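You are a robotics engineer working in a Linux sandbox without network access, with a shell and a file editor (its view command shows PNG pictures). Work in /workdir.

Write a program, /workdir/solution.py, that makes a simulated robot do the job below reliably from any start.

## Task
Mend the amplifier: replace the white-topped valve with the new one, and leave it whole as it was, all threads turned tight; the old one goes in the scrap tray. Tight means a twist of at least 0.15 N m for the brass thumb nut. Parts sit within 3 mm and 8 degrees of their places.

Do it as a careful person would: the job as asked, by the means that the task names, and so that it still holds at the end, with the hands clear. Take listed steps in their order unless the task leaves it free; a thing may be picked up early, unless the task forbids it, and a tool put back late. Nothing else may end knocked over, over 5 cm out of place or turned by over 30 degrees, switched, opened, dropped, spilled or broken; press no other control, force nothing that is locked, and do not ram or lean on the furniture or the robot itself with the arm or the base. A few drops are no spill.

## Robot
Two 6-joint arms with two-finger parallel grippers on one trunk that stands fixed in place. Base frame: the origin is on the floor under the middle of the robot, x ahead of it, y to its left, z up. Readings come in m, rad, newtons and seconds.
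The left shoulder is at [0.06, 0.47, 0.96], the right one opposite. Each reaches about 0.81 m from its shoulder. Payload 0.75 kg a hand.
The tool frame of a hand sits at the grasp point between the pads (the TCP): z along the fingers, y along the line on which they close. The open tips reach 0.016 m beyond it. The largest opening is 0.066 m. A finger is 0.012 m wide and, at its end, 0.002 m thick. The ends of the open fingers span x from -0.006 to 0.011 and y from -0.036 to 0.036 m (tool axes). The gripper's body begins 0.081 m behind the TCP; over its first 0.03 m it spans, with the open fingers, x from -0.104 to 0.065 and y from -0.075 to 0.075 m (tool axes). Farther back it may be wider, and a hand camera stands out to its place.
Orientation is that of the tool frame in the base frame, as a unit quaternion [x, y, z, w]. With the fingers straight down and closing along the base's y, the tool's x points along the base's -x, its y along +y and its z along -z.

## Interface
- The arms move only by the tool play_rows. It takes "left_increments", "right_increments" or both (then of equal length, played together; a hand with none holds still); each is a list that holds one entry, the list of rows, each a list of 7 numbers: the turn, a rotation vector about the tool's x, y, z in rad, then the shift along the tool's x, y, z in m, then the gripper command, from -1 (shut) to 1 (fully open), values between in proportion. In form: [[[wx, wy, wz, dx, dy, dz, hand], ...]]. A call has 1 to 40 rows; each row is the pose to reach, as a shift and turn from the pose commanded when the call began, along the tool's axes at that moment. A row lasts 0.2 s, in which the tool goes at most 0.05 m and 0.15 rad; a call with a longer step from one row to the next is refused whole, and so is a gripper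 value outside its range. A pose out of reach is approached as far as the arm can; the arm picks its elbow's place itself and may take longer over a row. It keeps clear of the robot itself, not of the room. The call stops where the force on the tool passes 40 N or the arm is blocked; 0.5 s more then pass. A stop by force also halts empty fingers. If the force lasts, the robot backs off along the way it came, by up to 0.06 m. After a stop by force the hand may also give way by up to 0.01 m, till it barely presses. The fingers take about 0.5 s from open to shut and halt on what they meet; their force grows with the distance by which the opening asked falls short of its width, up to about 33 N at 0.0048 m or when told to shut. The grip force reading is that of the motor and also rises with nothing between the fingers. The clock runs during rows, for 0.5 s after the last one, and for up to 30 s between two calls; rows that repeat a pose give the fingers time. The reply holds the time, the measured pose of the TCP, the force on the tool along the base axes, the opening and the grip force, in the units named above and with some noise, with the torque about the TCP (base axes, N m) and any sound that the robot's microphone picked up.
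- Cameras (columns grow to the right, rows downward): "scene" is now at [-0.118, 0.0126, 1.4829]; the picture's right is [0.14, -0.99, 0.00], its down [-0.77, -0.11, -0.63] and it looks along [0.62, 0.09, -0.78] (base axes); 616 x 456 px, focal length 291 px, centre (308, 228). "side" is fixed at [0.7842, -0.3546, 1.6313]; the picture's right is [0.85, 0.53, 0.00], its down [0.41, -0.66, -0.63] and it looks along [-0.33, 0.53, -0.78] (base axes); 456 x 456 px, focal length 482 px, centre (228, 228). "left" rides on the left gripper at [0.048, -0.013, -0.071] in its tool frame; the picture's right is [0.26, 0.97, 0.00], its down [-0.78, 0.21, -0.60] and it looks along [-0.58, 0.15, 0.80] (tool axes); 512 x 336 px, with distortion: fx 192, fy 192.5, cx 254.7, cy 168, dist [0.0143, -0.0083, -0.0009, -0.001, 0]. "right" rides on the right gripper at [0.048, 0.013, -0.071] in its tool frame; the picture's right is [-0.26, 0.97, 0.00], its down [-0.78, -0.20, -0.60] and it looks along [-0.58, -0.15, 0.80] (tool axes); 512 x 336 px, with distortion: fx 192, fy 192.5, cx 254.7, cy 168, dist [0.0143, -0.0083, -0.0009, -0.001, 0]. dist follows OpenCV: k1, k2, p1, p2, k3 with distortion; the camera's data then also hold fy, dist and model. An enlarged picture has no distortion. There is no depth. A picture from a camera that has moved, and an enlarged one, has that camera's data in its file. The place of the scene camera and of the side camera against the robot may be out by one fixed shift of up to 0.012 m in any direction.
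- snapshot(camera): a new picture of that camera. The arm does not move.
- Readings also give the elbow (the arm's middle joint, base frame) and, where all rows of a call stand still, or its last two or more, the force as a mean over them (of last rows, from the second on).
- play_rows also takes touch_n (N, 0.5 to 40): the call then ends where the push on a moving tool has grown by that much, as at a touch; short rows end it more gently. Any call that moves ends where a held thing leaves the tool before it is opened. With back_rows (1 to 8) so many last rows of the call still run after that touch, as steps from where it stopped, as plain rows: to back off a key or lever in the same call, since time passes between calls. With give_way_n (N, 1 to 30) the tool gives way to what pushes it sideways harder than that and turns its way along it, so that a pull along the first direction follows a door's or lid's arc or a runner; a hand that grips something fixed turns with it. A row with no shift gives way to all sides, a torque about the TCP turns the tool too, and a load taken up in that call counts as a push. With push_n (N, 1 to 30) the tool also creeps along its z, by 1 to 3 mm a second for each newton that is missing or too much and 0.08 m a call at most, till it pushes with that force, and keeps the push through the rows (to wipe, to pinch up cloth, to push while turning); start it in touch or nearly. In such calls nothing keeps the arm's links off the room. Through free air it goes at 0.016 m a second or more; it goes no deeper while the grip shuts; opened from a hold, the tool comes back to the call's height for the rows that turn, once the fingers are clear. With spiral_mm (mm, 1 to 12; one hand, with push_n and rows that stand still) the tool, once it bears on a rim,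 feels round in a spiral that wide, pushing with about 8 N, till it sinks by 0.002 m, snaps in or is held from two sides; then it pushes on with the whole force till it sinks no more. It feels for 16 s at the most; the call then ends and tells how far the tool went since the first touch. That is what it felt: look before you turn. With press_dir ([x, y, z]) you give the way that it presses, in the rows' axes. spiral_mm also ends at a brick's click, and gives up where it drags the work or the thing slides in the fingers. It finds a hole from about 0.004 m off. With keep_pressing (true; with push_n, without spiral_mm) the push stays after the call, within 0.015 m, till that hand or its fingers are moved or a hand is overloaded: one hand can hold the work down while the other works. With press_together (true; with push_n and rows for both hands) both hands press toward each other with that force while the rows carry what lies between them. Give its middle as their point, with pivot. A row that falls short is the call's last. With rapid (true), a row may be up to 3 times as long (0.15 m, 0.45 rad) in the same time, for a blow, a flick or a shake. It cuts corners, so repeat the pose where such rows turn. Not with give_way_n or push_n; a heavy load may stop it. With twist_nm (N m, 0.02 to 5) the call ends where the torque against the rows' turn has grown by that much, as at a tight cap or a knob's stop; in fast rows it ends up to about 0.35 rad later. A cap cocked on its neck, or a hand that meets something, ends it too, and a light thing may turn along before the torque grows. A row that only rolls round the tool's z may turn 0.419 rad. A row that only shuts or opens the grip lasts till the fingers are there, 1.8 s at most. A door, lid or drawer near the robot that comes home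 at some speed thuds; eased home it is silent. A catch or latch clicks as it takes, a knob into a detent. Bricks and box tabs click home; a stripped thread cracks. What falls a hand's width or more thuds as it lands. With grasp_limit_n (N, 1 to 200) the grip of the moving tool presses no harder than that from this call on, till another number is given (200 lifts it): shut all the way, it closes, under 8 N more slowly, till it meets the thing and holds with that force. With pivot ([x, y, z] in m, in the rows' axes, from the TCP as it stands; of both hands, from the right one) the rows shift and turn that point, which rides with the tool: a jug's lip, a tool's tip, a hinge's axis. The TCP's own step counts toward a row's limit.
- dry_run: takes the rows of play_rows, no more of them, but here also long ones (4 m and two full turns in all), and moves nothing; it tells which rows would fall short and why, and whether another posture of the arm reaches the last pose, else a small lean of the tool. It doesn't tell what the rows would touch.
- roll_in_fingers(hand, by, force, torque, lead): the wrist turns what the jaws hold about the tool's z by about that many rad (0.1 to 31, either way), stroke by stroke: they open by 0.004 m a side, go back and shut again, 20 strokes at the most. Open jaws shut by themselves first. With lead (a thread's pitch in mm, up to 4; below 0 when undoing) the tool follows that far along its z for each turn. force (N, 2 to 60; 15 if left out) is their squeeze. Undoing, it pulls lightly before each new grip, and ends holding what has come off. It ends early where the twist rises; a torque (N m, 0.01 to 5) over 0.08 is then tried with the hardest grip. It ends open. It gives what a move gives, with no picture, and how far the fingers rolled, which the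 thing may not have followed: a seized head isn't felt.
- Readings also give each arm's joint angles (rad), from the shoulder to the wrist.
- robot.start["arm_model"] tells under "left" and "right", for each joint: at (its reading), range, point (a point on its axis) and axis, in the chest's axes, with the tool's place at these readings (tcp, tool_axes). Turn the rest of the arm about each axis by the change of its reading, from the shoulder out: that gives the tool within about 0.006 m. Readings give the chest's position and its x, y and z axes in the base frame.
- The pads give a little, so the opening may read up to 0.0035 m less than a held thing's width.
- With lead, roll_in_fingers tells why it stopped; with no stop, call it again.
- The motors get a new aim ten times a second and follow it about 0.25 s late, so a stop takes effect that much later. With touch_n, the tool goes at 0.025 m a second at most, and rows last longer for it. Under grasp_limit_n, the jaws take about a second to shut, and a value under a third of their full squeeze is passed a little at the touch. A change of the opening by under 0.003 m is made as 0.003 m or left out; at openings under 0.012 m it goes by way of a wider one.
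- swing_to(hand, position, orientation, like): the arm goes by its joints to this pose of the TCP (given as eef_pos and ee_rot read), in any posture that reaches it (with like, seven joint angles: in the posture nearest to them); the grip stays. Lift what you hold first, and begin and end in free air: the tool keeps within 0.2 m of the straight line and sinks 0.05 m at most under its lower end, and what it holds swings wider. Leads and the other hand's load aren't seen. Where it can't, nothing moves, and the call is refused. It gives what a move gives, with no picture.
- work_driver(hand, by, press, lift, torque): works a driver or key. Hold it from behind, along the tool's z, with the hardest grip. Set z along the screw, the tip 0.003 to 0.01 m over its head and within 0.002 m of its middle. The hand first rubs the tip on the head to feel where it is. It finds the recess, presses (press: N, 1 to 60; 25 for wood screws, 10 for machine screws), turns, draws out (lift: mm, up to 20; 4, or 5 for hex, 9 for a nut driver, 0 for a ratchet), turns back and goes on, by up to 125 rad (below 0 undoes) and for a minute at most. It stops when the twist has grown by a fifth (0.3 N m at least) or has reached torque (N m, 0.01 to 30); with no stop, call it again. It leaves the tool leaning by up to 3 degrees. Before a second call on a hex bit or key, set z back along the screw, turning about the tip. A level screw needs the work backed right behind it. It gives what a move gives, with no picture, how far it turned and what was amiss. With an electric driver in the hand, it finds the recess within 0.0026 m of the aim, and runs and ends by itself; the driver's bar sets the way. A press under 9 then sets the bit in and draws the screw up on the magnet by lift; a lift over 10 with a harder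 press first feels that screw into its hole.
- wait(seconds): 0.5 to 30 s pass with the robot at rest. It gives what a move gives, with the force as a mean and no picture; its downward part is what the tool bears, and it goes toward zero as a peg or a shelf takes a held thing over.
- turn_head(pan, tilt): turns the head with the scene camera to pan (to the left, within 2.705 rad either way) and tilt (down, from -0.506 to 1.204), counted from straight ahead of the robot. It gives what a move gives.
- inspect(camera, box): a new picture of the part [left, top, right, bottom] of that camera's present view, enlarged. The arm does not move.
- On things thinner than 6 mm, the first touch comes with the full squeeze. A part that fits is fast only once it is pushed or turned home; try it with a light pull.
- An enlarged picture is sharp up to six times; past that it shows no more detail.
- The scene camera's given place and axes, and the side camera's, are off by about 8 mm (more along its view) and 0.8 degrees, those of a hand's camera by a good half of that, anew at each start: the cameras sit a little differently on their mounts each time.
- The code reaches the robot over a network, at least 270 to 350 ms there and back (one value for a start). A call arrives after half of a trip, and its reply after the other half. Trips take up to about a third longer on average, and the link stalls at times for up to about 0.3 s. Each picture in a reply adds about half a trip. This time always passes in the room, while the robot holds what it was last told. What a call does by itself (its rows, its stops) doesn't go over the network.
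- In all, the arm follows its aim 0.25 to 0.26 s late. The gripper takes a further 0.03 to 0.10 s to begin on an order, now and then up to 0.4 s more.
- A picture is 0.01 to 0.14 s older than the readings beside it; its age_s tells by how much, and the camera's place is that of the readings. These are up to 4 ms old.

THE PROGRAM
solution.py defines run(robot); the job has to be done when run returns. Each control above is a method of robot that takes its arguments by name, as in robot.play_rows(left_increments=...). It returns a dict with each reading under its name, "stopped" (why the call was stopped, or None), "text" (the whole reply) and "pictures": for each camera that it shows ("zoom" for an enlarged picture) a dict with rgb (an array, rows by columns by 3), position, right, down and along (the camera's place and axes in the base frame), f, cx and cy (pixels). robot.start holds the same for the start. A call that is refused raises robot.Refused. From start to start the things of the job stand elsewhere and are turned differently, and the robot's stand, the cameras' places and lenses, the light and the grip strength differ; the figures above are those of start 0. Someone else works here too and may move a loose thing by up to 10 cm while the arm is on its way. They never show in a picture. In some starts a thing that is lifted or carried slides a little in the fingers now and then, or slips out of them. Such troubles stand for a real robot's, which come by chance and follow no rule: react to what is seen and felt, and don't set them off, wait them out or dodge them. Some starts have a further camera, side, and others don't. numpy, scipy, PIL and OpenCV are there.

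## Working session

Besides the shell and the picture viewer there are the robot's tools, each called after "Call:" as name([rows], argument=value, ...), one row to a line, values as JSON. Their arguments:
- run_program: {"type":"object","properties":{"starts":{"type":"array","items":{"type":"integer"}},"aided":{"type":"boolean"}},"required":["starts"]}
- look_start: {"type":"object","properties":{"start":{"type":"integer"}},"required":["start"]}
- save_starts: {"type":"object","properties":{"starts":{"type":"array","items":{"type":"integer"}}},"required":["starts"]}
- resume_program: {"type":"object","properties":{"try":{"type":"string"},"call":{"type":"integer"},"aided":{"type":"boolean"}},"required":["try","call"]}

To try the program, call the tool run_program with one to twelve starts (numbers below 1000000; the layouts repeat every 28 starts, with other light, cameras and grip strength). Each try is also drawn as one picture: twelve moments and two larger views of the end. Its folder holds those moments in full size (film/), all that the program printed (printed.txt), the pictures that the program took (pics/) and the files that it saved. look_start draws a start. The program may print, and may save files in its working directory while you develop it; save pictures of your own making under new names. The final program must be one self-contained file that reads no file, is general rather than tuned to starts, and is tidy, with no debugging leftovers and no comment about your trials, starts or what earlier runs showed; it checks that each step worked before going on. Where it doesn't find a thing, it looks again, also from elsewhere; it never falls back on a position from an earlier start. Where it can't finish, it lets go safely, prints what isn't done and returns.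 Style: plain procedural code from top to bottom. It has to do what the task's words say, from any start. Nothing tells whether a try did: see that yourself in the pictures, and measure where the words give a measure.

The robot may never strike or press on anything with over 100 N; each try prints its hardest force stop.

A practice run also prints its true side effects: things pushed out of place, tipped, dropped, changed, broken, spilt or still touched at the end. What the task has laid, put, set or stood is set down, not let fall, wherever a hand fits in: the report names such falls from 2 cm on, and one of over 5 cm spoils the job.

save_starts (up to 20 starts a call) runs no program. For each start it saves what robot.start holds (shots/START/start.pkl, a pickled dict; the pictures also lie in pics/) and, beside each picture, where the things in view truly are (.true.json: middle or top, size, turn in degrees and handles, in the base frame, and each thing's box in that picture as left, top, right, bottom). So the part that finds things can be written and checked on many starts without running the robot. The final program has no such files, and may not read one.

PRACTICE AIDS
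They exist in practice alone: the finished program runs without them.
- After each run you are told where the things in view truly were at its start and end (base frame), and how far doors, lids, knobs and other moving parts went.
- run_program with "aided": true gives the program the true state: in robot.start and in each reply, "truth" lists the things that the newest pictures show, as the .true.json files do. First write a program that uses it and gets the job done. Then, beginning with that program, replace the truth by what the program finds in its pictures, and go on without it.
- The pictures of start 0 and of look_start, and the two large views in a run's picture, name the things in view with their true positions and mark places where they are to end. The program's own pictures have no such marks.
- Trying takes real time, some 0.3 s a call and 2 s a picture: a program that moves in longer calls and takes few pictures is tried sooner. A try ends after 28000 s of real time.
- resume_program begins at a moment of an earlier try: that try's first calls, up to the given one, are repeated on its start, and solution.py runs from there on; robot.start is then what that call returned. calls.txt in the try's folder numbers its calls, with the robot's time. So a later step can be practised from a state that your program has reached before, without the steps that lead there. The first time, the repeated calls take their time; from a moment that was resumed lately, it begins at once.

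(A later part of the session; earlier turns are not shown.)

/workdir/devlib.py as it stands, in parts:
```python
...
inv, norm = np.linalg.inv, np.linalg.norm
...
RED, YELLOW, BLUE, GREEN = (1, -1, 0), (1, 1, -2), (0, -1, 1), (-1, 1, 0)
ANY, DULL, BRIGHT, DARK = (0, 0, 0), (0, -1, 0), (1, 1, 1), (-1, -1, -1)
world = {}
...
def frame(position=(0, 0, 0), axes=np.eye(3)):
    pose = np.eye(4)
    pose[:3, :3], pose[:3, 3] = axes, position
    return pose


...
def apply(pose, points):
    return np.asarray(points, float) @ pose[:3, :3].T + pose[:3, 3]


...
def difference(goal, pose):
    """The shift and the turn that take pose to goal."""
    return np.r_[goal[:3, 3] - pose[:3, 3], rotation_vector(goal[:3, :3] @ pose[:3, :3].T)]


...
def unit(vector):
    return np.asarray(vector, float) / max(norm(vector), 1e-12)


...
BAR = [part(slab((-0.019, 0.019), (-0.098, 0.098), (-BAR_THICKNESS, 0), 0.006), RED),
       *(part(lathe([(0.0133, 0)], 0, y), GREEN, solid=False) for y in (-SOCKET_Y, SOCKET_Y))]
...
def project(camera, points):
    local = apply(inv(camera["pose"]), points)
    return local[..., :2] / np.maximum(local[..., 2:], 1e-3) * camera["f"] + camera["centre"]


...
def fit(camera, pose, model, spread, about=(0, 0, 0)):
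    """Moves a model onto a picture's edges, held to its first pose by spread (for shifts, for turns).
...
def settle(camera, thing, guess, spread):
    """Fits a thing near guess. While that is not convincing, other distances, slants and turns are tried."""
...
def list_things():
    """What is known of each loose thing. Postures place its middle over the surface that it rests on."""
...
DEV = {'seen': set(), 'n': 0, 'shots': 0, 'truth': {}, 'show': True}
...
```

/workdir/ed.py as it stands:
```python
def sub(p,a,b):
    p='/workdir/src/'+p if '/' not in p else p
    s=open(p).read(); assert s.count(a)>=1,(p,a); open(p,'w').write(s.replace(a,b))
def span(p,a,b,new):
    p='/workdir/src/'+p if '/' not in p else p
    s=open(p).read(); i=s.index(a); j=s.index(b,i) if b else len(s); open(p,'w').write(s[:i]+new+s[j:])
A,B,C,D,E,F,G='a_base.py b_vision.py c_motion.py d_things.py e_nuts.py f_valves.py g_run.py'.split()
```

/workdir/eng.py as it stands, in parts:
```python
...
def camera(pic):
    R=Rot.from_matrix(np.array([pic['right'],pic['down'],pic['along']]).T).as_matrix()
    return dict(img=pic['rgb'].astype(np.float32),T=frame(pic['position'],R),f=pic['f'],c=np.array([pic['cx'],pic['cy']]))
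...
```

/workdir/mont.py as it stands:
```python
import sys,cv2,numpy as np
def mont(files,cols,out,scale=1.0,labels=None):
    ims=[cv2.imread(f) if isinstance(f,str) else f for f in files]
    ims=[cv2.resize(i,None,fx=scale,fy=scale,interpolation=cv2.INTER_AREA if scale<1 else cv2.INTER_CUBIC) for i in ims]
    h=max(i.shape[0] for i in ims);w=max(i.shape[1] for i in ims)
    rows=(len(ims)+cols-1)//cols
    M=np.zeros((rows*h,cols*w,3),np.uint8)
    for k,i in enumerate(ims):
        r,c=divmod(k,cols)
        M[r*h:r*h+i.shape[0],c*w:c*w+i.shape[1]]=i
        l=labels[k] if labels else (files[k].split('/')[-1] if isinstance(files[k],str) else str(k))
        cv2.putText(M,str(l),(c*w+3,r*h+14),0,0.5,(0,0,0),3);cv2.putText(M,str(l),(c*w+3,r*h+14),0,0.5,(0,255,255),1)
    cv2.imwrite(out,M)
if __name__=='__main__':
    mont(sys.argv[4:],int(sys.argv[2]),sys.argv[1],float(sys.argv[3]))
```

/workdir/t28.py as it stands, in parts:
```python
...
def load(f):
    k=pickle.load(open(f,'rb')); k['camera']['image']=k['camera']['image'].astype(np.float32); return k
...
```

View /workdir/runs/055_start68/film.png

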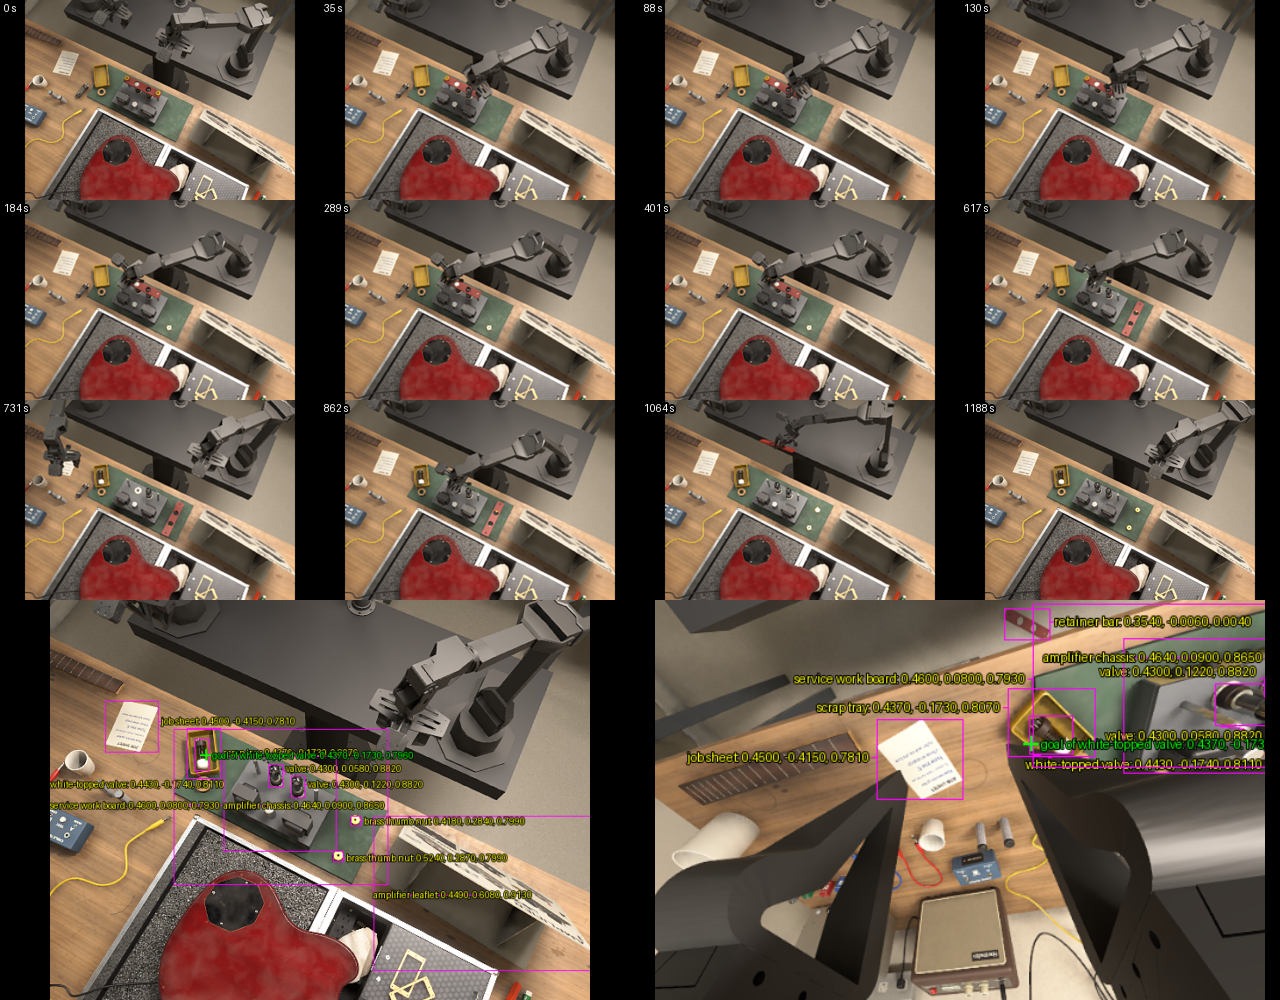

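```bash
cd /workdir && ls runs/055_start68 | grep "^[fk]04[3-9]\|^[fk]05[0-3]" | tr '\n' ' '; cat src/b_vision.py
```

```text
f0430_062.jpg f0433_063.jpg f0446_064.jpg f0450_065.jpg f0452_066.jpg f0453_067.jpg f0470_068.jpg f0472_069.jpg f0473_070.jpg f0487_071.jpg f0489_072.jpg f0490_073.jpg f0506_074.jpg f0508_075.jpg f0509_076.jpg f0522_077.jpg f0524_078.jpg f0525_079.jpg f0528_080.jpg f0528_081.jpg f0530_082.jpg f0530_083.jpg f0530_084.jpg f0530_085.jpg f0532_086.jpg f0532_087.jpg f0532_088.jpg f0532_089.jpg f0534_090.jpg f0534_091.jpg f0534_092.jpg f0534_093.jpg k0430_bar.pkl k0433_bar.pkl k0446_bar.pkl k0450_amp.pkl k0452_amp.pkl k0453_bar.pkl k0470_bar.pkl k0472_amp.pkl k0473_bar.pkl k0487_bar.pkl k0489_amp.pkl k0490_bar.pkl k0506_bar.pkl k0508_amp.pkl k0509_bar.pkl k0522_bar.pkl k0524_amp.pkl k0525_amp.pkl k0528_findamp.pkl k0530_findamp.pkl k0532_findamp.pkl k0534_findamp.pkl # ---------------------------------------------------------------- fitting models to pictures

def project(camera, points):
    local = apply(inv(camera["pose"]), points)
    return local[..., :2] / np.maximum(local[..., 2:], 1e-3) * camera["f"] + camera["centre"]


def sample(image, pixels):
    pixels = pixels.astype(np.float32)
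    return cv2.remap(image, pixels[..., 0], pixels[..., 1], cv2.INTER_LINEAR, borderMode=cv2.BORDER_REPLICATE)


def hidden(camera, points, pieces):
    """Which of the points lie behind one of the solid pieces."""
    eye = camera["pose"][:3, 3]
    rays = points - eye
    last = 1 - 0.002 / norm(rays, axis=1)
    result = np.zeros(len(points), bool)
    for faces in (p["faces"] for p in pieces if p["faces"] is not None):
        rate = rays @ faces[:, :3].T
        crossing = (0.0007 - faces[:, 3] - faces[:, :3] @ eye) / np.where(np.abs(rate) < 1e-12, 1e-12, rate)
        enter = np.where(rate < 0, crossing, 0).max(axis=1).clip(0)
        result |= enter < np.minimum(np.where(rate >= 0, crossing, 1).min(axis=1), last)
    return result


def outline(camera, pose, model, step=4.0):
    """Visible outline points of a model: world places, outward normals in the picture, cues and weights."""
    height, width = camera["image"].shape[:2]
    pieces, rows = placed(pose, model), [np.zeros((0, 9))]
    for piece in pieces:
        corners = piece["points"]
        depth = apply(inv(camera["pose"]), corners)[:, 2]
        if not piece["weight"] or depth.min() < 0.004:
            continue
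        pixels = project(camera, corners)
        hull = cv2.convexHull(pixels.astype(np.float32), returnPoints=False)[:, 0]
        sides = pixels[np.roll(hull, -1)] - pixels[hull]
        lengths = norm(sides, axis=1) + 1e-9
        run_up = np.r_[0, np.cumsum(lengths)]
        stations = np.arange(step / 2, run_up[-1], step)
        k = np.searchsorted(run_up, stations) - 1
        a, b, share = hull[k], np.roll(hull, -1)[k], (stations - run_up[k]) / lengths[k]
        share = share * depth[a] / (share * depth[a] + (1 - share) * depth[b])
        points = corners[a] + (corners[b] - corners[a]) * share[:, None]
        spots = project(camera, points)
        keep = (spots > 3).all(axis=1) & (spots < (width - 4, height - 4)).all(axis=1)
        keep &= apply(inv(pose), points)[:, 2] > piece["above"]
        keep[keep] = ~hidden(camera, points[keep], [p for p in pieces if p is not piece] + camera["screens"])
        normals = np.c_[sides[k, 1], -sides[k, 0]] / lengths[k, None]
        rows.append(np.c_[points, normals, np.tile(np.r_[piece["cue"], piece["weight"]], (len(k), 1))][keep])
    rows = np.vstack(rows)
    return rows[:, :3], rows[:, 3:5], rows[:, 5:8], rows[:, 8]


def contrast(change, cues):
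    return np.where(cues.any(axis=1)[:, None], np.einsum("nsc,nc->ns", change, cues), norm(change, axis=2))


def find_edges(camera, pixels, normals, cues, reach):
    """For each outline point, how far along its normal the picture's edge lies, and how clear it is."""
    steps = np.arange(-reach - 1.5, reach + 1.6, 0.5)
    along = np.c_[-normals[:, 1], normals[:, 0]]
    profile = sum(sample(camera["image"], (pixels + k * along)[:, None] + steps[:, None] * normals[:, None])
                  for k in (-1.2, 0, 1.2)) / 3
    edge = contrast(profile[:, :-4] - profile[:, 4:], cues)
    before, middle, after, steps = edge[:, :-2], edge[:, 1:-1], edge[:, 2:], steps[3:-3]
    peaks = (middle >= before) & (middle > after)
    best = (peaks * np.sqrt(middle.clip(0)) * np.exp(-0.5 * (steps / reach) ** 2)).argmax(axis=1)
    a, b, c, found = (values[np.arange(len(best)), best] for values in (before, middle, after, peaks))
    offset = steps[best] + 0.25 * np.clip((a - c) / np.minimum(a - 2 * b + c, -1e-6), -1, 1)
    return offset, np.clip((b - 3) / 15, 0, 1) * found


def edge_slopes(camera, points, normals, centre):
    """How many pixels each outline point moves along its normal for a shift, and for a turn about centre."""
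    seen = apply(inv(camera["pose"]), points)
    slope = np.c_[normals, -(normals * seen[:, :2]).sum(axis=1) / seen[:, 2]] * camera["f"] / seen[:, 2:]
    slope = slope @ camera["pose"][:3, :3].T
    return np.c_[slope, np.cross(points - centre, slope)]


def uncertainty(camera, pose, model, centre):
    """The covariance of a fitted pose's shift and turn, from the edges that the picture shows."""
    points, normals, cues, weights = outline(camera, pose, model)
    offset, clarity = find_edges(camera, project(camera, points), normals, cues, 2)
    slopes = edge_slopes(camera, points, normals, centre) / EDGE_ERROR
    return inv(np.eye(6) + (slopes.T * clarity * weights * (np.abs(offset) < 1)) @ slopes)


def fit(camera, pose, model, spread, about=(0, 0, 0)):
    """Moves a model onto a picture's edges, held to its first pose by spread (for shifts, for turns).

    Returns the pose and the share of the outline that lies on an edge.
    """
    first, prior = pose, np.diag(np.repeat(spread, 3) ** -2.0)
    for reach in (10, 7, 5, 3, 2, 2):
        points, normals, cues, weights = outline(camera, pose, model)
        if len(points) < 24:
            return first, 0.0
        local, pixels = apply(inv(pose), points), project(camera, points)
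        offset, clarity = find_edges(camera, pixels, normals, cues, reach)
        targets = pixels + offset[:, None] * normals
        for tolerance in np.maximum(0.5, reach * 0.5 * 0.7 ** np.arange(5)):
            points, centre = apply(pose, local), apply(pose, about)
            error = ((targets - project(camera, points)) * normals).sum(axis=1)
            jacobian = edge_slopes(camera, points, normals, centre)
            trusted = jacobian.T * clarity * weights / (1 + (error / tolerance) ** 2) ** 2
            pull = prior @ difference(first @ frame(about), pose @ frame(about))
            step = np.linalg.solve(prior + trusted @ jacobian, pull + trusted @ error)
            pose = frame(step[:3]) @ turned_about(pose, step[3:], centre)
    return pose, np.average(clarity * (np.abs(error) < 1), weights=np.minimum(weights, 1))


def slide(camera, pose, model, reach):
    """Shifts a model across the picture, by about reach at most, to where it fits best; returns pose and score."""
    points, normals, cues, weights = outline(camera, pose, model, 6.0)
    if len(points) < 16:
        return pose, 0.0
    scale = camera["f"] / np.median(apply(inv(camera["pose"]), points)[:, 2])
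    step = max(2.0, reach * scale / 20)
    image = cv2.GaussianBlur(camera["image"], (0, 0), 0.75 * step)
    shifts = step * np.mgrid[-20:21, -20:21].reshape(2, -1).T
    inside, outside = (sample(image, (project(camera, points) + way * step * normals)[:, None] + shifts) for way in (-1, 1))
    edges = np.tanh(contrast(inside - outside, cues) / np.where(cues.any(axis=1), 30, 60)[:, None])
    scores = weights @ edges / weights.sum()
    return frame(camera["pose"][:3, :2] @ shifts[scores.argmax()] / scale) @ pose, scores.max()


def overhead(camera, centre, size, pixel):
    """The picture, redrawn as if the camera looked straight down, for a level square around centre."""
    count, eye = int(size / pixel), camera["pose"][:3, 3]
    plane = centre + (np.mgrid[:count, :count].T - count // 2) * pixel @ DOWN[:2]
    pixels = project(camera, plane)
    valid = (pixels > 1).all(axis=2) & (pixels < np.array(camera["image"].shape[1::-1]) - 2).all(axis=2)
    valid[valid] = ~hidden(camera, plane[valid], camera["screens"])
    return {"image": sample(camera["image"], pixels), "pose": frame(eye, DOWN), "f": (eye - centre)[2] / pixel,
            "centre": count // 2 + DOWN[:2] @ (eye - centre) / pixel, "screens": [], "valid": valid, "plane": plane}


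def edge_field(top, cue):
    """Edge directions as complex numbers. With no cue their angles are doubled, so that both senses agree."""
    down, across = np.gradient(cv2.GaussianBlur(top["image"], (0, 0), 1.2), axis=(0, 1))
    slope = (across + 1j * down) * cv2.erode(top["valid"].astype(np.uint8), np.ones((7, 7), np.uint8))[..., None]
    if cue.any():
        return slope @ cue / (np.abs(slope @ cue) + 3)
    return (slope ** 2).sum(axis=2) / ((np.abs(slope) ** 2).sum(axis=2) + 12)


def candidates(camera, model, postures, centre, size, count=4, pixel=0.0012):
    """The likeliest poses of a thing that lies, in one of the postures, within a square around centre."""
    top = overhead(camera, np.asarray(centre, float), size, pixel)
    fields = {tuple(p["cue"]): np.fft.fft2(edge_field(top, p["cue"])) for p in model if p["weight"]}
    shape, scores = top["valid"].shape, []
    for posture in postures:
        points, normals, cues, weights = outline(top, frame(centre) @ posture, model, 1.5)
        columns, rows = (np.round(project(top, points)).astype(int) - shape[0] // 2).T
        inward, spectrum = -normals @ (1, 1j), 0
        for cue, field in fields.items():
            kernel = np.zeros(shape, complex)
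            np.add.at(kernel, (rows, columns), (cues == cue).all(axis=1) * weights * inward ** (1 if any(cue) else 2))
            spectrum = spectrum + field * np.fft.fft2(kernel).conj()
        scores.append(np.fft.ifft2(spectrum).real / weights.sum())
    best, which, found = np.max(scores, axis=0), np.argmax(scores, axis=0), []
    for _ in range(count):
        spot = np.unravel_index(best.argmax(), shape)
        if best[spot] > 0.15:
            found.append(frame(top["plane"][spot]) @ postures[which[spot]])
            log('candidate', np.round(best[spot], 2), top["plane"][spot])  #DEV
            DEV['scores'] = DEV.get('scores', []) + [round(float(best[spot]), 2)]  #DEV
        best[norm(top["plane"] - top["plane"][spot], axis=2) < 0.02] = 0
    return found


def settle(camera, thing, guess, spread):
    """Fits a thing near guess. While that is not convincing, other distances, slants and turns are tried."""
    model = thing["model"]
    best = fit(camera, guess, model, spread, thing["middle"])
    for round_, reach in enumerate((0.01, 0.025, 0.01, 0.01)):
        if best[1] > 0.85 or (round_ > 1 and best[1] < 0.45):
            break
        start = best[0] if round_ > 1 else guess
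        middle = apply(start, thing["middle"])
        sight_line = middle - camera["pose"][:3, 3]
        hinge = unit(np.cross(start[:3, 2], sight_line))
        guesses = [frame(sight_line * stretch) @ turned_about(start, hinge * slant + unit(sight_line) * turn, middle)
                   for stretch in np.array([-0.12, 0, 0.12]) / max(round_, 1) for slant in thing["slants"]
                   for turn in np.array(thing["turns"] if round_ else [0]) / max(round_, 1)]
        guesses = sorted((slide(camera, pose, model, reach) for pose in guesses), key=lambda g: -g[1])
        fits = [fit(camera, pose, model, spread, thing["middle"]) for pose, _ in guesses[:6]]
        best = max([best] + fits, key=lambda f: f[1])
    show([camera], best[0], model, best[1])  #DEV
    return best
```

```bash
cd /workdir && R=runs/055_start68; python3 mont.py v/m.png 3 0.66 $R/f0433_063.jpg $R/f0446_064.jpg $R/f0452_066.jpg $R/f0453_067.jpg $R/f0470_068.jpg $R/f0473_070.jpg $R/f0509_076.jpg $R/f0524_078.jpg $R/f0534_090.jpg; python3 - <<'EOF'
import pickle
for n in ('0433_bar','0446_bar','0450_amp','0453_bar','0470_bar','0473_bar','0487_bar','0490_bar','0506_bar','0522_bar','0524_amp','0534_findamp'):
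    k=pickle.load(open(f'/workdir/runs/055_start68/k{n}.pkl','rb'))
    print(n,[(t['centre'],t['yaw'],t['tilt']) for t in k['truth'] if 'bar' in t['name']], k['camera']['tool'][:3,3].round(4))
EOF
```

```text
0433_bar [([0.472, 0.284, 0.81], 0.0, 0)] [0.4595 0.2795 0.831 ]
0446_bar [([0.47, 0.283, 0.832], 0.0, 0)] [0.4659 0.2799 0.8338]
0450_amp [([0.431, 0.091, 0.977], -90.0, 0)] [0.4309 0.09   0.9788]
0453_bar [([0.431, 0.089, 0.956], -90.0, 0)] [0.4305 0.0887 0.9578]
0470_bar [([0.431, 0.089, 0.928], -90.0, 0)] [0.4312 0.0885 0.9292]
0473_bar [([0.43, 0.091, 0.955], -90.0, 0)] [0.4292 0.09   0.9564]
0487_bar [([0.432, 0.114, 0.938], -91.0, 10)] [0.4319 0.1133 0.9391]
0490_bar [([0.432, 0.114, 0.961], -91.0, 11)] [0.4315 0.1137 0.9618]
0506_bar [([0.434, 0.11, 0.938], -91.0, 13)] [0.4333 0.1105 0.9378]
0522_bar [([0.433, 0.109, 0.938], -91.0, 10)] [0.4332 0.1098 0.9371]
0524_amp [([0.434, 0.108, 0.961], -91.0, 10)] [0.4336 0.1088 0.9604]
0534_findamp [([0.291, 0.098, 1.113], -31.0, 33)] [0.2859 0.0951 1.1141]
```

View /workdir/v/m.png

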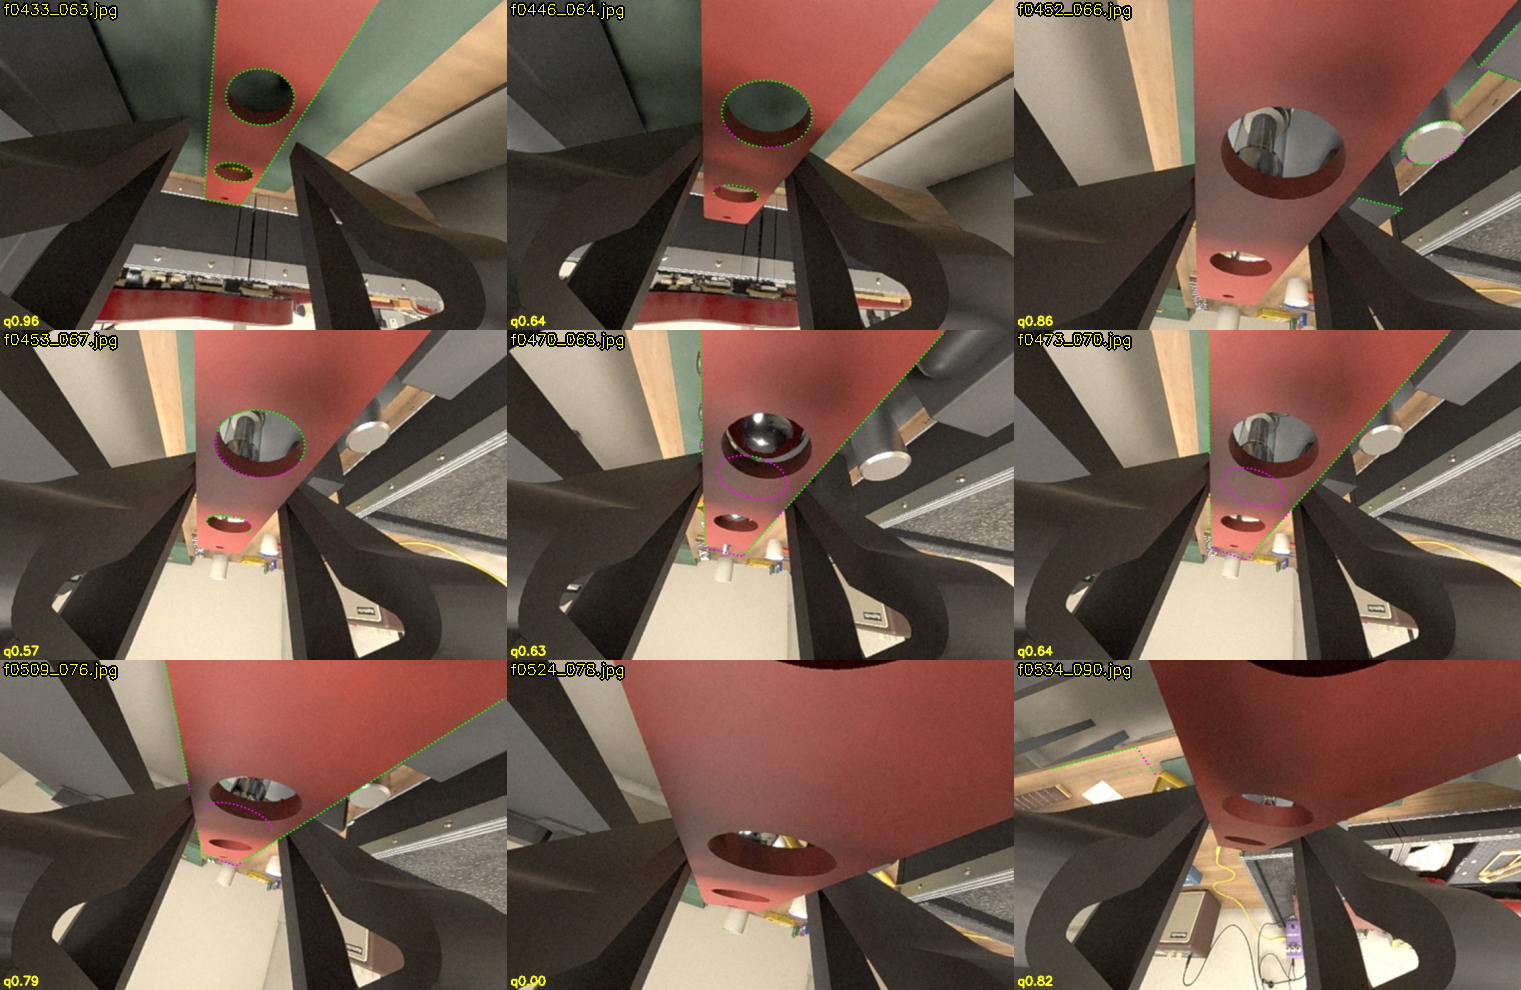

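```bash
cd /workdir && for d in runs/04[6-9]_start* runs/05[15]_start*; do [ -f $d/log.txt ] || continue; awk -v d=$d '/STEP put on the bar/{p=1} /STEP put on the right/{p=0} p&&/chose/{l=l" L"$6} p&&/hold bar/{l=l" h"$5} p&&/\] amp /{l=l" a"$4} END{if(l!="")print d, l}' $d/log.txt | cut -c1-170; done; echo; grep -l "spot amp" runs/0[45]*/log.txt | wc -l; grep -h "TROUBLE" runs/04[6-9]*/log.txt runs/05*/log.txt | cut -d' ' -f4- | sort | uniq -c | sort -rn
```

```text
runs/048_start33  L27.0 h0.89 L17.0 L0.0 L0.0 L25.0 L25.0 L25.0 L25.0 L25.0
runs/048_start37  L23.0 h0.86 a0.76 a0.89 h0.77 h0.78
runs/048_start40  L24.0 h0.88 a0.91 a0.92 h0.78 h0.82
runs/048_start56  L1.0 h0.88 a0.93 a0.93 h0.76 h0.83
runs/048_start57  L1.0 h0.93 a0.95 a0.93 h0.82 h0.88
runs/048_start64  L1.0 h0.84 a0.94 a0.91 h0.68 h0.7 a0.84 h0.71 h0.73
runs/051_start41  L12.0 h0.95 a0.88 a0.92 h0.83 h0.91
runs/051_start42  L1.0 h0.96 a0.97 a0.94 h0.86 h0.91
runs/051_start45  L0.0 h0.92 a0.93 a0.82 h0.85 h0.94
runs/051_start47  L23.0 h0.69 a0.79 a0.78 h0.56 h0.65
runs/051_start48  L23.0 h0.84 a0.74 a0.83 h0.67 h0.82
runs/051_start51  L12.0 h0.89 a0.92 a0.93 h0.79 h0.83
runs/051_start52  L23.0 h0.87 a0.87 a0.92 h0.73 h0.79
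runs/051_start55  L23.0 h0.7 a0.0 a0.84 a0.93 h0.62 h0.59 a0.94 h0.62 h0.69
runs/051_start61  L24.0 h0.69 a0.89 a0.83 h0.56 h0.64
runs/055_start42  L0.0 h0.94 a0.96 a0.94 h0.88 h0.92
runs/055_start66  L23.0 h0.83 a0.8 a0.87 h0.73 h0.79
runs/055_start68  L23.0 h0.64 a0.77 a0.86 h0.57 h0.63 a0.84 h0.64 h0.63 a0.94 h0.64 h0.77 a0.9 h0.79 h0.85 a0.0 a0.0 L45.0 L45.0 L45.0 L45.0 L45.0
runs/055_start74  L24.0 h0.63 a0.84 a0.82 h0.53 h0.55

36
      5 put_on_bar a pose is beyond the left arm's joints
      4 take_off_bar the amplifier was not where it had been
      4 put_on_bar the bar met nothing to rest on
      1 take_off_bar the left arm was stopped: stopped in row 3 (left hand): the force on the tool passed its limit at 40 N (the readings are from after the stop); the commanded pose is now the measured one
      1 take_off_bar the bar caught on a stud and was set back
      1 scrap_old_valve the amplifier was not where it had been
      1 put_on_nut the nut slipped out of the fingers
      1 put_on_bar the amplifier was not where it had been
      1 fit_new_valve the left hand does not see the valve that it is to take
      1 fit_new_valve a pose is beyond the right arm's joints
      1 empty_hand the bar met nothing to rest on
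```

```bash
cd /workdir && cat src/f_valves.py
```

```text
# ---------------------------------------------------------------- the valves

def seat(side, height=0.0):
    """The pose of a valve that stands that high over its seat, with its y along the fingers' closing line."""
    return on_amplifier(0, side * SOCKET_Y, VALVE_SEAT + height) @ spin(-np.pi / 2)


def top_grip():
    """The left hand reaching down over a valve's top, in the valve's frame."""
    axes = rotation((0, -TOP_GRIP_LEAN, 0)) @ DOWN
    return frame((0, 0, 0.053) - axes @ (0.0035, 0, FINGER_TIP), axes)


def cross_grip(station=0.036, slant=0.0):
    """The right hand across a valve, in the valve's frame; a positive slant turns the top away from the wrist."""
    axes = rotation((0, np.pi / 2 - slant, 0))
    return frame((0, 0, station) - axes @ (0.0035, 0, 0.0055), axes)


def valve_grips(arm, valve, misses):
    pose = squared(valve["pose"], np.cross(valve["pose"][:3, 2], -UP))
    upright = pose[2, 2] > 0.7
    stations = np.roll([0.036, 0.02, 0.05, 0.066], -misses)
    options = []
    for rank, station in enumerate(stations):
        for slant in np.radians(np.arange(-45, 46, 7.5)):
            for about in np.radians(np.arange(-180, 180, 20) if upright else np.arange(-40, 41, 5)):
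                for askew in (0, -0.14, 0.14):
                    grip = pose @ spin(about) @ cross_grip(station, slant) @ spin(askew)
                    cost = 0.4 * rank + abs(slant) + (slant < -0.2) + 3 * abs(askew) + 3 * abs(grip[2, 1])
                    if grip[2, 2] < -0.6 and (askew == 0 or grip[:3, 0] @ outward(arm, grip[:3, 3]) > 0.7):
                        options.append((cost, grip))
    return options


def suits_handover(held):
    """Whether a valve in the right hand offers its top to the left one."""
    station = (np.array([0.0035, 0, 0.0055]) - held[:3, 3]) @ held[:3, 2]
    return -0.22 < held[2, 2] < 0.65 and held[0, 2] < 0 and station < 0.045


def lying(point, yaw, slant=0.0, about=0.0):
    """A valve lying with its middle at a point and its top toward yaw."""
    return frame(point) @ spin(yaw) @ frame(axes=rotation((0, np.pi / 2 + slant, 0))) @ spin(about) @ frame((0, 0, -0.047))


def lay_aside(arm):
    """Lays the held valve down to the right of the chassis, clear of the tray."""
    options = []
    for y in (-0.17, -0.2, -0.23, -0.33, -0.36, -0.39):
        point = on_amplifier(-0.01, y, VALVE_RADIUS + BOARD_TOP * (y > -0.28))[:3, 3]
        for yaw in ALL_ROUND[np.abs(np.sin(ALL_ROUND)) < 0.6]:
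            for rise in (0, 0.1, 0.2):
                pose = lying(point + 0.04 * rise * UP, yaw, -rise)
                line = apply(inv(world["tray"]["pose"]) @ pose, np.outer((0, 0.5, 1), UP * VALVE_LENGTH))
                if (np.abs(line[:, :2]) > (0.095, 0.07)).any(axis=1).all():
                    options.append((abs(np.sin(yaw)) + 8 * rise - 2 * y, pose @ inv(arm["held"])))
    set_down(arm, choose(arm, options, 0.046), 0.014)


def hand_over(giver, taker):
    """Passes a valve between the hands, which meet in a V over the right end of the board."""
    valve, outward_lean = giver["thing"], rotation((0, -0.3, 0))
    place = on_amplifier(0.03, -0.19, 0.19) @ frame(axes=outward_lean @ rotation((-np.pi / 4, 0, 0))) @ frame((0, 0, -0.05))
    places = {"left": place, "right": place @ spin(np.pi / 2)}
    grip = top_grip() if taker is world["left"] else cross_grip()
    stand_by(taker)
    travel(giver, places[giver["name"]] @ inv(giver["held"]))
    measure_hold(giver)
    valve["pose"] = true_pose(giver) @ giver["held"]
    if norm(valve["pose"][:3, 2] - place[:3, 2]) > 0.25:
        raise Trouble(f"the {valve['name']} has turned in the fingers")
    open_hand(taker, 0.05)
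    for distance in (0.065, 0.045, 0.015):
        valve["pose"] = squared(valve["pose"], places[taker["name"]][:3, 1])
        move(taker, backed(valve["pose"] @ grip, distance), 0.025, 0.003, 0.003)
        if sight(taker, valve) is None:
            raise Trouble(f"the {taker['name']} hand does not see the valve that it is to take")
    move(taker, squared(valve["pose"], places[taker["name"]][:3, 1]) @ grip, 0.01, 0.001)
    if not take_hold(taker, valve, FIRM_GRIP):
        raise Trouble(f"the {taker['name']} hand missed the valve")
    open_hand(giver, 0.048)
    move(giver, backed(true_pose(giver), 0.06), 0.015)
    stand_by(giver)
    measure_hold(taker)


def white_topped_side(arm):
    """Which of the two valves has the white top."""
    approach(arm, seat(0, 0.04) @ top_grip(), (0, 0, BAR_TOP - 0.03))
    camera = photograph(arm, seat(0, VALVE_LENGTH)[:3, 3], 400)
    keep(camera, 'tops')  #DEV
    shades = {side: whiteness(camera, seat(side)) for side in (-1, 1)}
    log('tops', shades)  #DEV
    side = max(shades, key=shades.get)
    if shades[side] < 1.3 * shades[-side]:
        raise Trouble("neither valve has a clearly white top")
    return side


def grip_in_socket(arm, valve, side, height=0.0):
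    """Takes hold of a valve that stands in a socket."""
    open_hand(arm, 0.046)
    approach(arm, seat(side, 0.025) @ top_grip(), (0, side * SOCKET_Y, SOCKET_TOP))
    move(arm, seat(side, 0.02) @ top_grip(), 0.01, 0.002)
    sighted_place(arm, (0, side * SOCKET_Y, SOCKET_TOP))
    move(arm, seat(side, height) @ top_grip(), 0.01, 0.001)
    valve.update(pose=seat(side, height), lost=False)
    if not take_hold(arm, valve, FULL_GRIP):
        raise Trouble(f"the {valve['name']} was not gripped")


def pull_old_valve(arm, side):
    """Pulls harder and harder until the valve is heard or felt to leave its socket."""
    valve, world["heard"] = world["old valve"], ""
    grip_in_socket(arm, valve, side)
    arm["thing"] = None
    for pull in (0.022, 0.032, 0.045, 0.06):
        risen = nudge(arm, pull * UP)
        log('pull', pull, np.round(risen, 4), reading(arm, 'force'), world['heard'])  #DEV
        if "pop" in world["heard"] or risen > 0.012:
            break
    if "pop" not in world["heard"] and (sight(arm, valve) or 0) < 0.008:
        raise Trouble("the old valve does not leave its socket")
    world["valves"].discard(side)
    arm["thing"] = valve
    nudge(arm, max(0.025 - risen, 0.004) * UP)
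    measure_hold(arm)


def lay_in_tray(arm):
    tray = world["tray"]
    for _ in range(6):
        if tray["lost"]:
            find(arm, tray)
        floor = tray["pose"] @ frame((0, 0, VALVE_RADIUS - TRAY_DEPTH))
        options = [(2 * abs(slant) + abs(about), floor @ lying((0, 0, 0), yaw, slant, about) @ inv(arm["held"]))
                   for yaw in (0, np.pi) for slant in (0, -0.08, 0.08, -0.16, 0.16) for about in np.arange(-0.3, 0.31, 0.05)]
        options = [(cost + 0.1 * pose[:3, 0] @ outward(arm, pose[:3, 3]), pose) for cost, pose in options]
        goal = choose(arm, options, 0.04)
        travel(arm, within_reach(arm, raised(goal, 0.08) @ frame((0.03, 0, 0))))
        goal = inv(tray["pose"]) @ goal @ arm["held"]
        shift = sight(arm, tray)
        if shift is not None and shift < 0.015:
            measure_hold(arm)
            set_down(arm, tray["pose"] @ goal @ inv(arm["held"]), 0.01)
            return
    raise Trouble("the tray does not stay in sight")


def lies_in_tray(arm, valve):
    """Looks at a loose valve and at the tray, and tells whether the one lies in the other."""
    open_hand(arm, 0.066)
    for thing in (valve, world["tray"]):
        if thing["lost"] or sight(arm, thing) is None:
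            find(arm, thing)
    place = apply(inv(world["tray"]["pose"]), middle_of(valve))
    log('in tray', np.round(place * 1e3))  #DEV
    return abs(place[0]) < 0.03 and abs(place[1]) < 0.03 and place[2] < 0.003


def scrap_old_valve():
    left, right, valve = world["left"], world["right"], world["old valve"]
    if world["tray"]["pose"] is None:
        find(right, world["tray"])
    if len(world["valves"]) == 2:
        stand_by(right)
        world["side"] = white_topped_side(left)
        pull_old_valve(left, world["side"])
        checkpoint('pulled')  #DEV
    if left["thing"]:
        hand_over(left, right)
        checkpoint('oldright')  #DEV
    if right["thing"] or not lies_in_tray(right, valve):
        pick_up(right, valve, valve_grips, FIRM_GRIP)
        lay_in_tray(right)
        move(right, within_reach(right, raised(true_pose(right), 0.05) @ frame((0.02, 0, 0))))
        if not lies_in_tray(right, valve):
            raise Trouble("the old valve does not lie in the tray")


def valve_offset(arm, side):
    """Where the held valve's end is against its seat, from new looks at both."""
    sighted_place(arm, (0, side * SOCKET_Y, SOCKET_TOP))
    measure_hold(arm)
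    log('valve at', np.round(difference(true_pose(arm) @ arm['held'], seat(side)) * [1e3, 1e3, 1e3, 57, 57, 57], 1), tr('valve')[1:])  #DEV
    return difference(true_pose(arm) @ arm["held"], seat(side))[:3]


def enter_socket(arm, side):
    """Lowers the spigot onto the socket's hole; where it stops on the rim it is lifted and tried a little aside."""
    above = SOCKET_TOP - VALVE_SEAT + 0.01
    approach(arm, seat(side, above - 0.005) @ inv(arm["held"]), (0, side * SOCKET_Y, SOCKET_TOP))
    for x, y in SEEKING:
        move(arm, seat(side, above) @ inv(arm["held"]), 0.005, 0.001)
        valve_offset(arm, side)
        advance(arm, frame((x, y, -0.006)) @ seat(side) @ inv(arm["held"]))
        height = valve_offset(arm, side)[2]
        if height < 0.009:
            return
        nudge(arm, (above - height) * UP)
    raise Trouble("the new valve does not go into its socket")


def press_home(arm, side):
    """Presses the valve down until it snaps in; if nothing is heard, a light pull has to leave it there."""
    shut_hand(arm, FULL_GRIP)
    for force in (12, 26, 34, 42, 50, 58):
        press(arm, force)
        if "snap" in world["heard"]:
            break
    else:
        shut_hand(arm, LIGHT_GRIP / 2)
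        nudge(arm, 0.01 * UP)
    if valve_offset(arm, side)[2] > 0.0035:
        raise Trouble("the new valve is not fast in its socket")


def fetch_new_valve(left, right, side):
    """Gets the new valve into the left hand: from the bench by way of the right hand, or where it stands in the socket."""
    valve = world["new valve"]
    if valve["pose"] is not None and not right["thing"] and norm(valve["pose"][:3, 3] - seat(side)[:3, 3]) < 0.01:
        grip_in_socket(left, valve, side, 0.002)
        return
    stand_by(left)
    for _ in range(3):
        pick_up(right, valve, valve_grips, FIRM_GRIP)
        checkpoint('newright')  #DEV
        if suits_handover(right["held"]):
            hand_over(right, left)
            checkpoint('newleft')  #DEV
            return
        lay_aside(right)
    raise Trouble("the new valve sits badly in the right hand")


def fit_new_valve():
    left, side, world["heard"] = world["left"], world["side"], ""
    if not left["thing"]:
        fetch_new_valve(left, world["right"], side)
    if norm(difference(true_pose(left) @ left["held"], seat(side))[:3]) > 0.008:
        enter_socket(left, side)
    press_home(left, side)
    world["valves"].add(side)
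    let_go(left, back=0.045)
```

```bash
cd /workdir && python3 build.py lib && cp devlib.py oldlib.py && python3 - <<'EOF'
from ed import *
sub(B, '''def outline(camera, pose, model, step=4.0):''', '''def in_front(camera, corners):
    """The corners of that part of a convex piece which lies in front of the camera."""
    depth = apply(inv(camera["pose"]), corners)[:, 2:] - 0.01
    front = depth[:, 0] > 0
    share = depth[front, None] / (depth[front, None] - depth[~front])
    cuts = corners[front, None] * (1 - share) + corners[~front] * share
    return np.vstack([corners[front], cuts.reshape(-1, 3)])


def outline(camera, pose, model, step=4.0):''')
sub(B, '''        corners = piece["points"]
        depth = apply(inv(camera["pose"]), corners)[:, 2]
        if not piece["weight"] or depth.min() < 0.004:
            continue
        pixels = project(camera, corners)
''', '''        corners = in_front(camera, piece["points"])
        if not piece["weight"] or not len(corners):
            continue
        pixels, depth = project(camera, corners), apply(inv(camera["pose"]), corners)[:, 2]
''')
EOF
python3 build.py lib; nproc
cat > t34.py <<'EOF'
import pickle, glob, sys, time, numpy as np
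import oldlib, devlib
for L in (oldlib, devlib):
    L.DEV['show'] = False; L.log = lambda *a: None; L.list_things()
for d in sys.argv[1:]:
    for f in sorted(glob.glob(d + '/k*_bar.pkl')):
        k = pickle.load(open(f, 'rb')); cam = dict(k['camera'], image=k['camera']['image'].astype(np.float32))
        out = []
        for L in (oldlib, devlib):
            t = time.time(); pose, q = L.settle(cam, L.world['bar'], k['guess'], (0.004, 0.06))
            out.append((pose, q, time.time() - t))
        if abs(out[0][1] - out[1][1]) > 0.015:
            tr = [t for t in k['truth'] or [] if 'bar' in t['name']]
            print(f[5:], 'q %.2f -> %.2f' % (out[0][1], out[1][1]), '%.1fs' % out[1][2], np.round(devlib.difference(out[1][0], out[0][0]) * [1e3, 1e3, 1e3, 57, 57, 57], 1), np.round((devlib.apply(out[1][0], (0, 0, -0.004)) - tr[0]['centre']) * 1e3, 1) if tr else '')
EOF
python3 t34.py runs/055_start68 runs/055_start74 runs/051_start47 runs/051_start55 runs/051_start61 runs/051_start48 runs/048_start33
```

```text
2
055_start68/k0446_bar.pkl q 0.64 -> 0.83 1.3s [ 0.2  0.1 -0.  -0.2 -0.5  0.1] [-1.9 -3.2  0.2]
055_start68/k0453_bar.pkl q 0.55 -> 0.77 1.3s [-0.1  0.  -0.2  0.2  1.4 -0.2] [-0.6 -2.5  0.1]
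055_start68/k0470_bar.pkl q 0.63 -> 0.76 1.4s [ 0.5 17.   0.7 -0.1  4.9 -0. ] [ 0.2 -2.7 -0.4]
055_start68/k0473_bar.pkl q 0.65 -> 0.75 1.2s [ 0.6 25.1  1.  -0.2  7.3 -0. ] [-0.9 -3.3 -0.2]
055_start68/k0487_bar.pkl q 0.64 -> 0.75 1.0s [ 2.  21.4  2.6 -0.  10.1  0.8] [-0.4 -3.5 -0.4]
055_start68/k0490_bar.pkl q 0.64 -> 0.75 1.2s [ 2.4 21.3  2.6 -0.  12.5  1. ] [-0.8 -3.  -0.6]
055_start68/k0506_bar.pkl q 0.76 -> 0.78 1.2s [ 3.  19.7  2.3  0.1 11.6  1. ] [-0.8 -2.7 -1.2]
055_start68/k0522_bar.pkl q 0.41 -> 0.86 0.0s [ 0.1 15.1  1.2  0.1  0.4 -0. ] [ -2.  -22.1  -3.6]
055_start74/k0468_bar.pkl q 0.63 -> 0.80 1.3s [ 0.   0.   0.1 -0.5 -0.2  0.1] [ 7.7 -3.5  1.5]
055_start74/k0475_bar.pkl q 0.53 -> 0.71 1.4s [-0.1 -0.1 -0.1 -0.1  1.1 -0.1] [ 3.8 -2.7  1.5]
055_start74/k0494_bar.pkl q 0.55 -> 0.72 1.2s [-0.  -0.1 -0.1 -0.1  1.  -0.1] [ 4.2 -3.2  1.5]
051_start47/k0390_bar.pkl q 0.69 -> 0.84 1.4s [ 0.3  0.1 -0.2  0.  -0.4 -0. ] 
051_start47/k0397_bar.pkl q 0.56 -> 0.75 1.4s [-0.  -0.2 -0.2 -0.2  0.4 -0.1] 
051_start47/k0412_bar.pkl q 0.65 -> 0.79 1.4s [-0.  -0.2 -0.2 -0.2  0.1 -0.2] 
051_start55/k0349_bar.pkl q 0.70 -> 0.85 0.0s [ 0.2  0.1 -0.1 -0.3 -0.4  0. ] 
051_start55/k0357_bar.pkl q 0.62 -> 0.79 1.3s [ 0.3 -0.4 -0.5 -0.1 -0.2  0.3] 
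051_start55/k0370_bar.pkl q 0.59 -> 0.77 1.2s [ 0.1 -0.3 -0.3 -0.3 -0.1 -0.2] 
051_start55/k0373_bar.pkl q 0.62 -> 0.79 1.3s [-0.1 -0.  -0.1 -0.   1.  -0.2] 
051_start55/k0391_bar.pkl q 0.69 -> 0.81 1.3s [-0.1 -0.  -0.   0.   0.9 -0.1] 
051_start61/k0353_bar.pkl q 0.69 -> 0.86 0.0s [ 0.2 -0.3  0.1  0.2 -0.6 -0.5] 
051_start61/k0360_bar.pkl q 0.56 -> 0.78 1.2s [-0.3  0.1  0.1 -0.1  0.9 -0.4] 
051_start61/k0375_bar.pkl q 0.64 -> 0.79 1.3s [ 0.3 17.2  0.1 -0.   0.6 -0. ] 
051_start48/k0342_bar.pkl q 0.84 -> 0.94 0.0s [ 0.2  0.1  0.  -0.4 -0.4  0. ] 
051_start48/k0349_bar.pkl q 0.67 -> 0.82 1.3s [-0.   0.3  0.3  0.2  0.6  0.1] 
```

```bash
cd /workdir && cat > t35.py <<'EOF'
import pickle, glob, sys, time, numpy as np
import devlib as L
from devlib import *
from multiprocessing import Pool
L.DEV['show'] = False; L.log = lambda *a: None; L.list_things()
def variant(cue, w): 
    return [dict(BAR[0], weight=w)] + [dict(p, cue=unit(cue)) for p in BAR[1:]]
V = {'green1': variant(GREEN, 1), 'any1': variant(ANY, 1), 'any.5': variant(ANY, .5), 'green.5': variant(GREEN, .5)}
files = [f for d in sorted(glob.glob('runs/05[15]_start*') + glob.glob('runs/048_start*')) for f in sorted(glob.glob(d + '/k*_bar.pkl')) if not ('start68' in f and int(f[-12:-8]) > 470)][::3]
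def job(f):
    k = pickle.load(open(f, 'rb')); cam = dict(k['camera'], image=k['camera']['image'].astype(np.float32))
    ref, q0 = settle(cam, world['bar'], k['guess'], (0.004, 0.06))
    if q0 < 0.66: return None
    res = {}
    for name, model in V.items():
        thing = dict(world['bar'], model=model)
        p, q = fit(cam, ref, model, (0.004, 0.06))
        wrong = [fit(cam, ref @ frame((0, s, 0)), model, (0.004, 0.06)) for s in (-0.025, -0.015, -0.008, 0.008, 0.015, 0.025)]
        qw = max([w for pw, w in wrong if norm(difference(pw, ref)[:3]) > 0.004] + [0])
        res[name] = (q, qw, norm(difference(p, ref)[:3]) * 1e3)
    return f, res
out = [r for r in Pool(2).map(job, files) if r]
print(len(files), len(out))
for name in V:
    a = np.array([r[name] for _, r in out])
    print(name, 'q pct', np.percentile(a[:, 0], [0, 10, 50]).round(2), 'wrong', np.percentile(a[:, 1], [50, 90, 100]).round(2), 'margin', np.percentile(a[:, 0] - a[:, 1], [0, 5, 20, 50]).round(2), 'shift', np.percentile(a[:, 2], [50, 90, 100]).round(2))
EOF
time python3 t35.py
```

```text
54 54
green1 q pct [0.71 0.77 0.84] wrong [0.55 0.64 0.67] margin [0.13 0.14 0.25 0.33] shift [0.01 0.03 0.05]
any1 q pct [0.84 0.88 0.94] wrong [0.61 0.68 0.71] margin [0.22 0.25 0.3  0.34] shift [0.08 0.13 0.17]
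any.5 q pct [0.87 0.91 0.95] wrong [0.51 0.58 0.64] margin [0.31 0.34 0.41 0.46] shift [0.1  0.16 0.36]
green.5 q pct [0.67 0.73 0.82] wrong [0.41 0.51 0.55] margin [0.18 0.21 0.34 0.43] shift [0.02 0.07 0.14]
real	0m38.329s
user	1m6.065s
sys	0m4.512s
```

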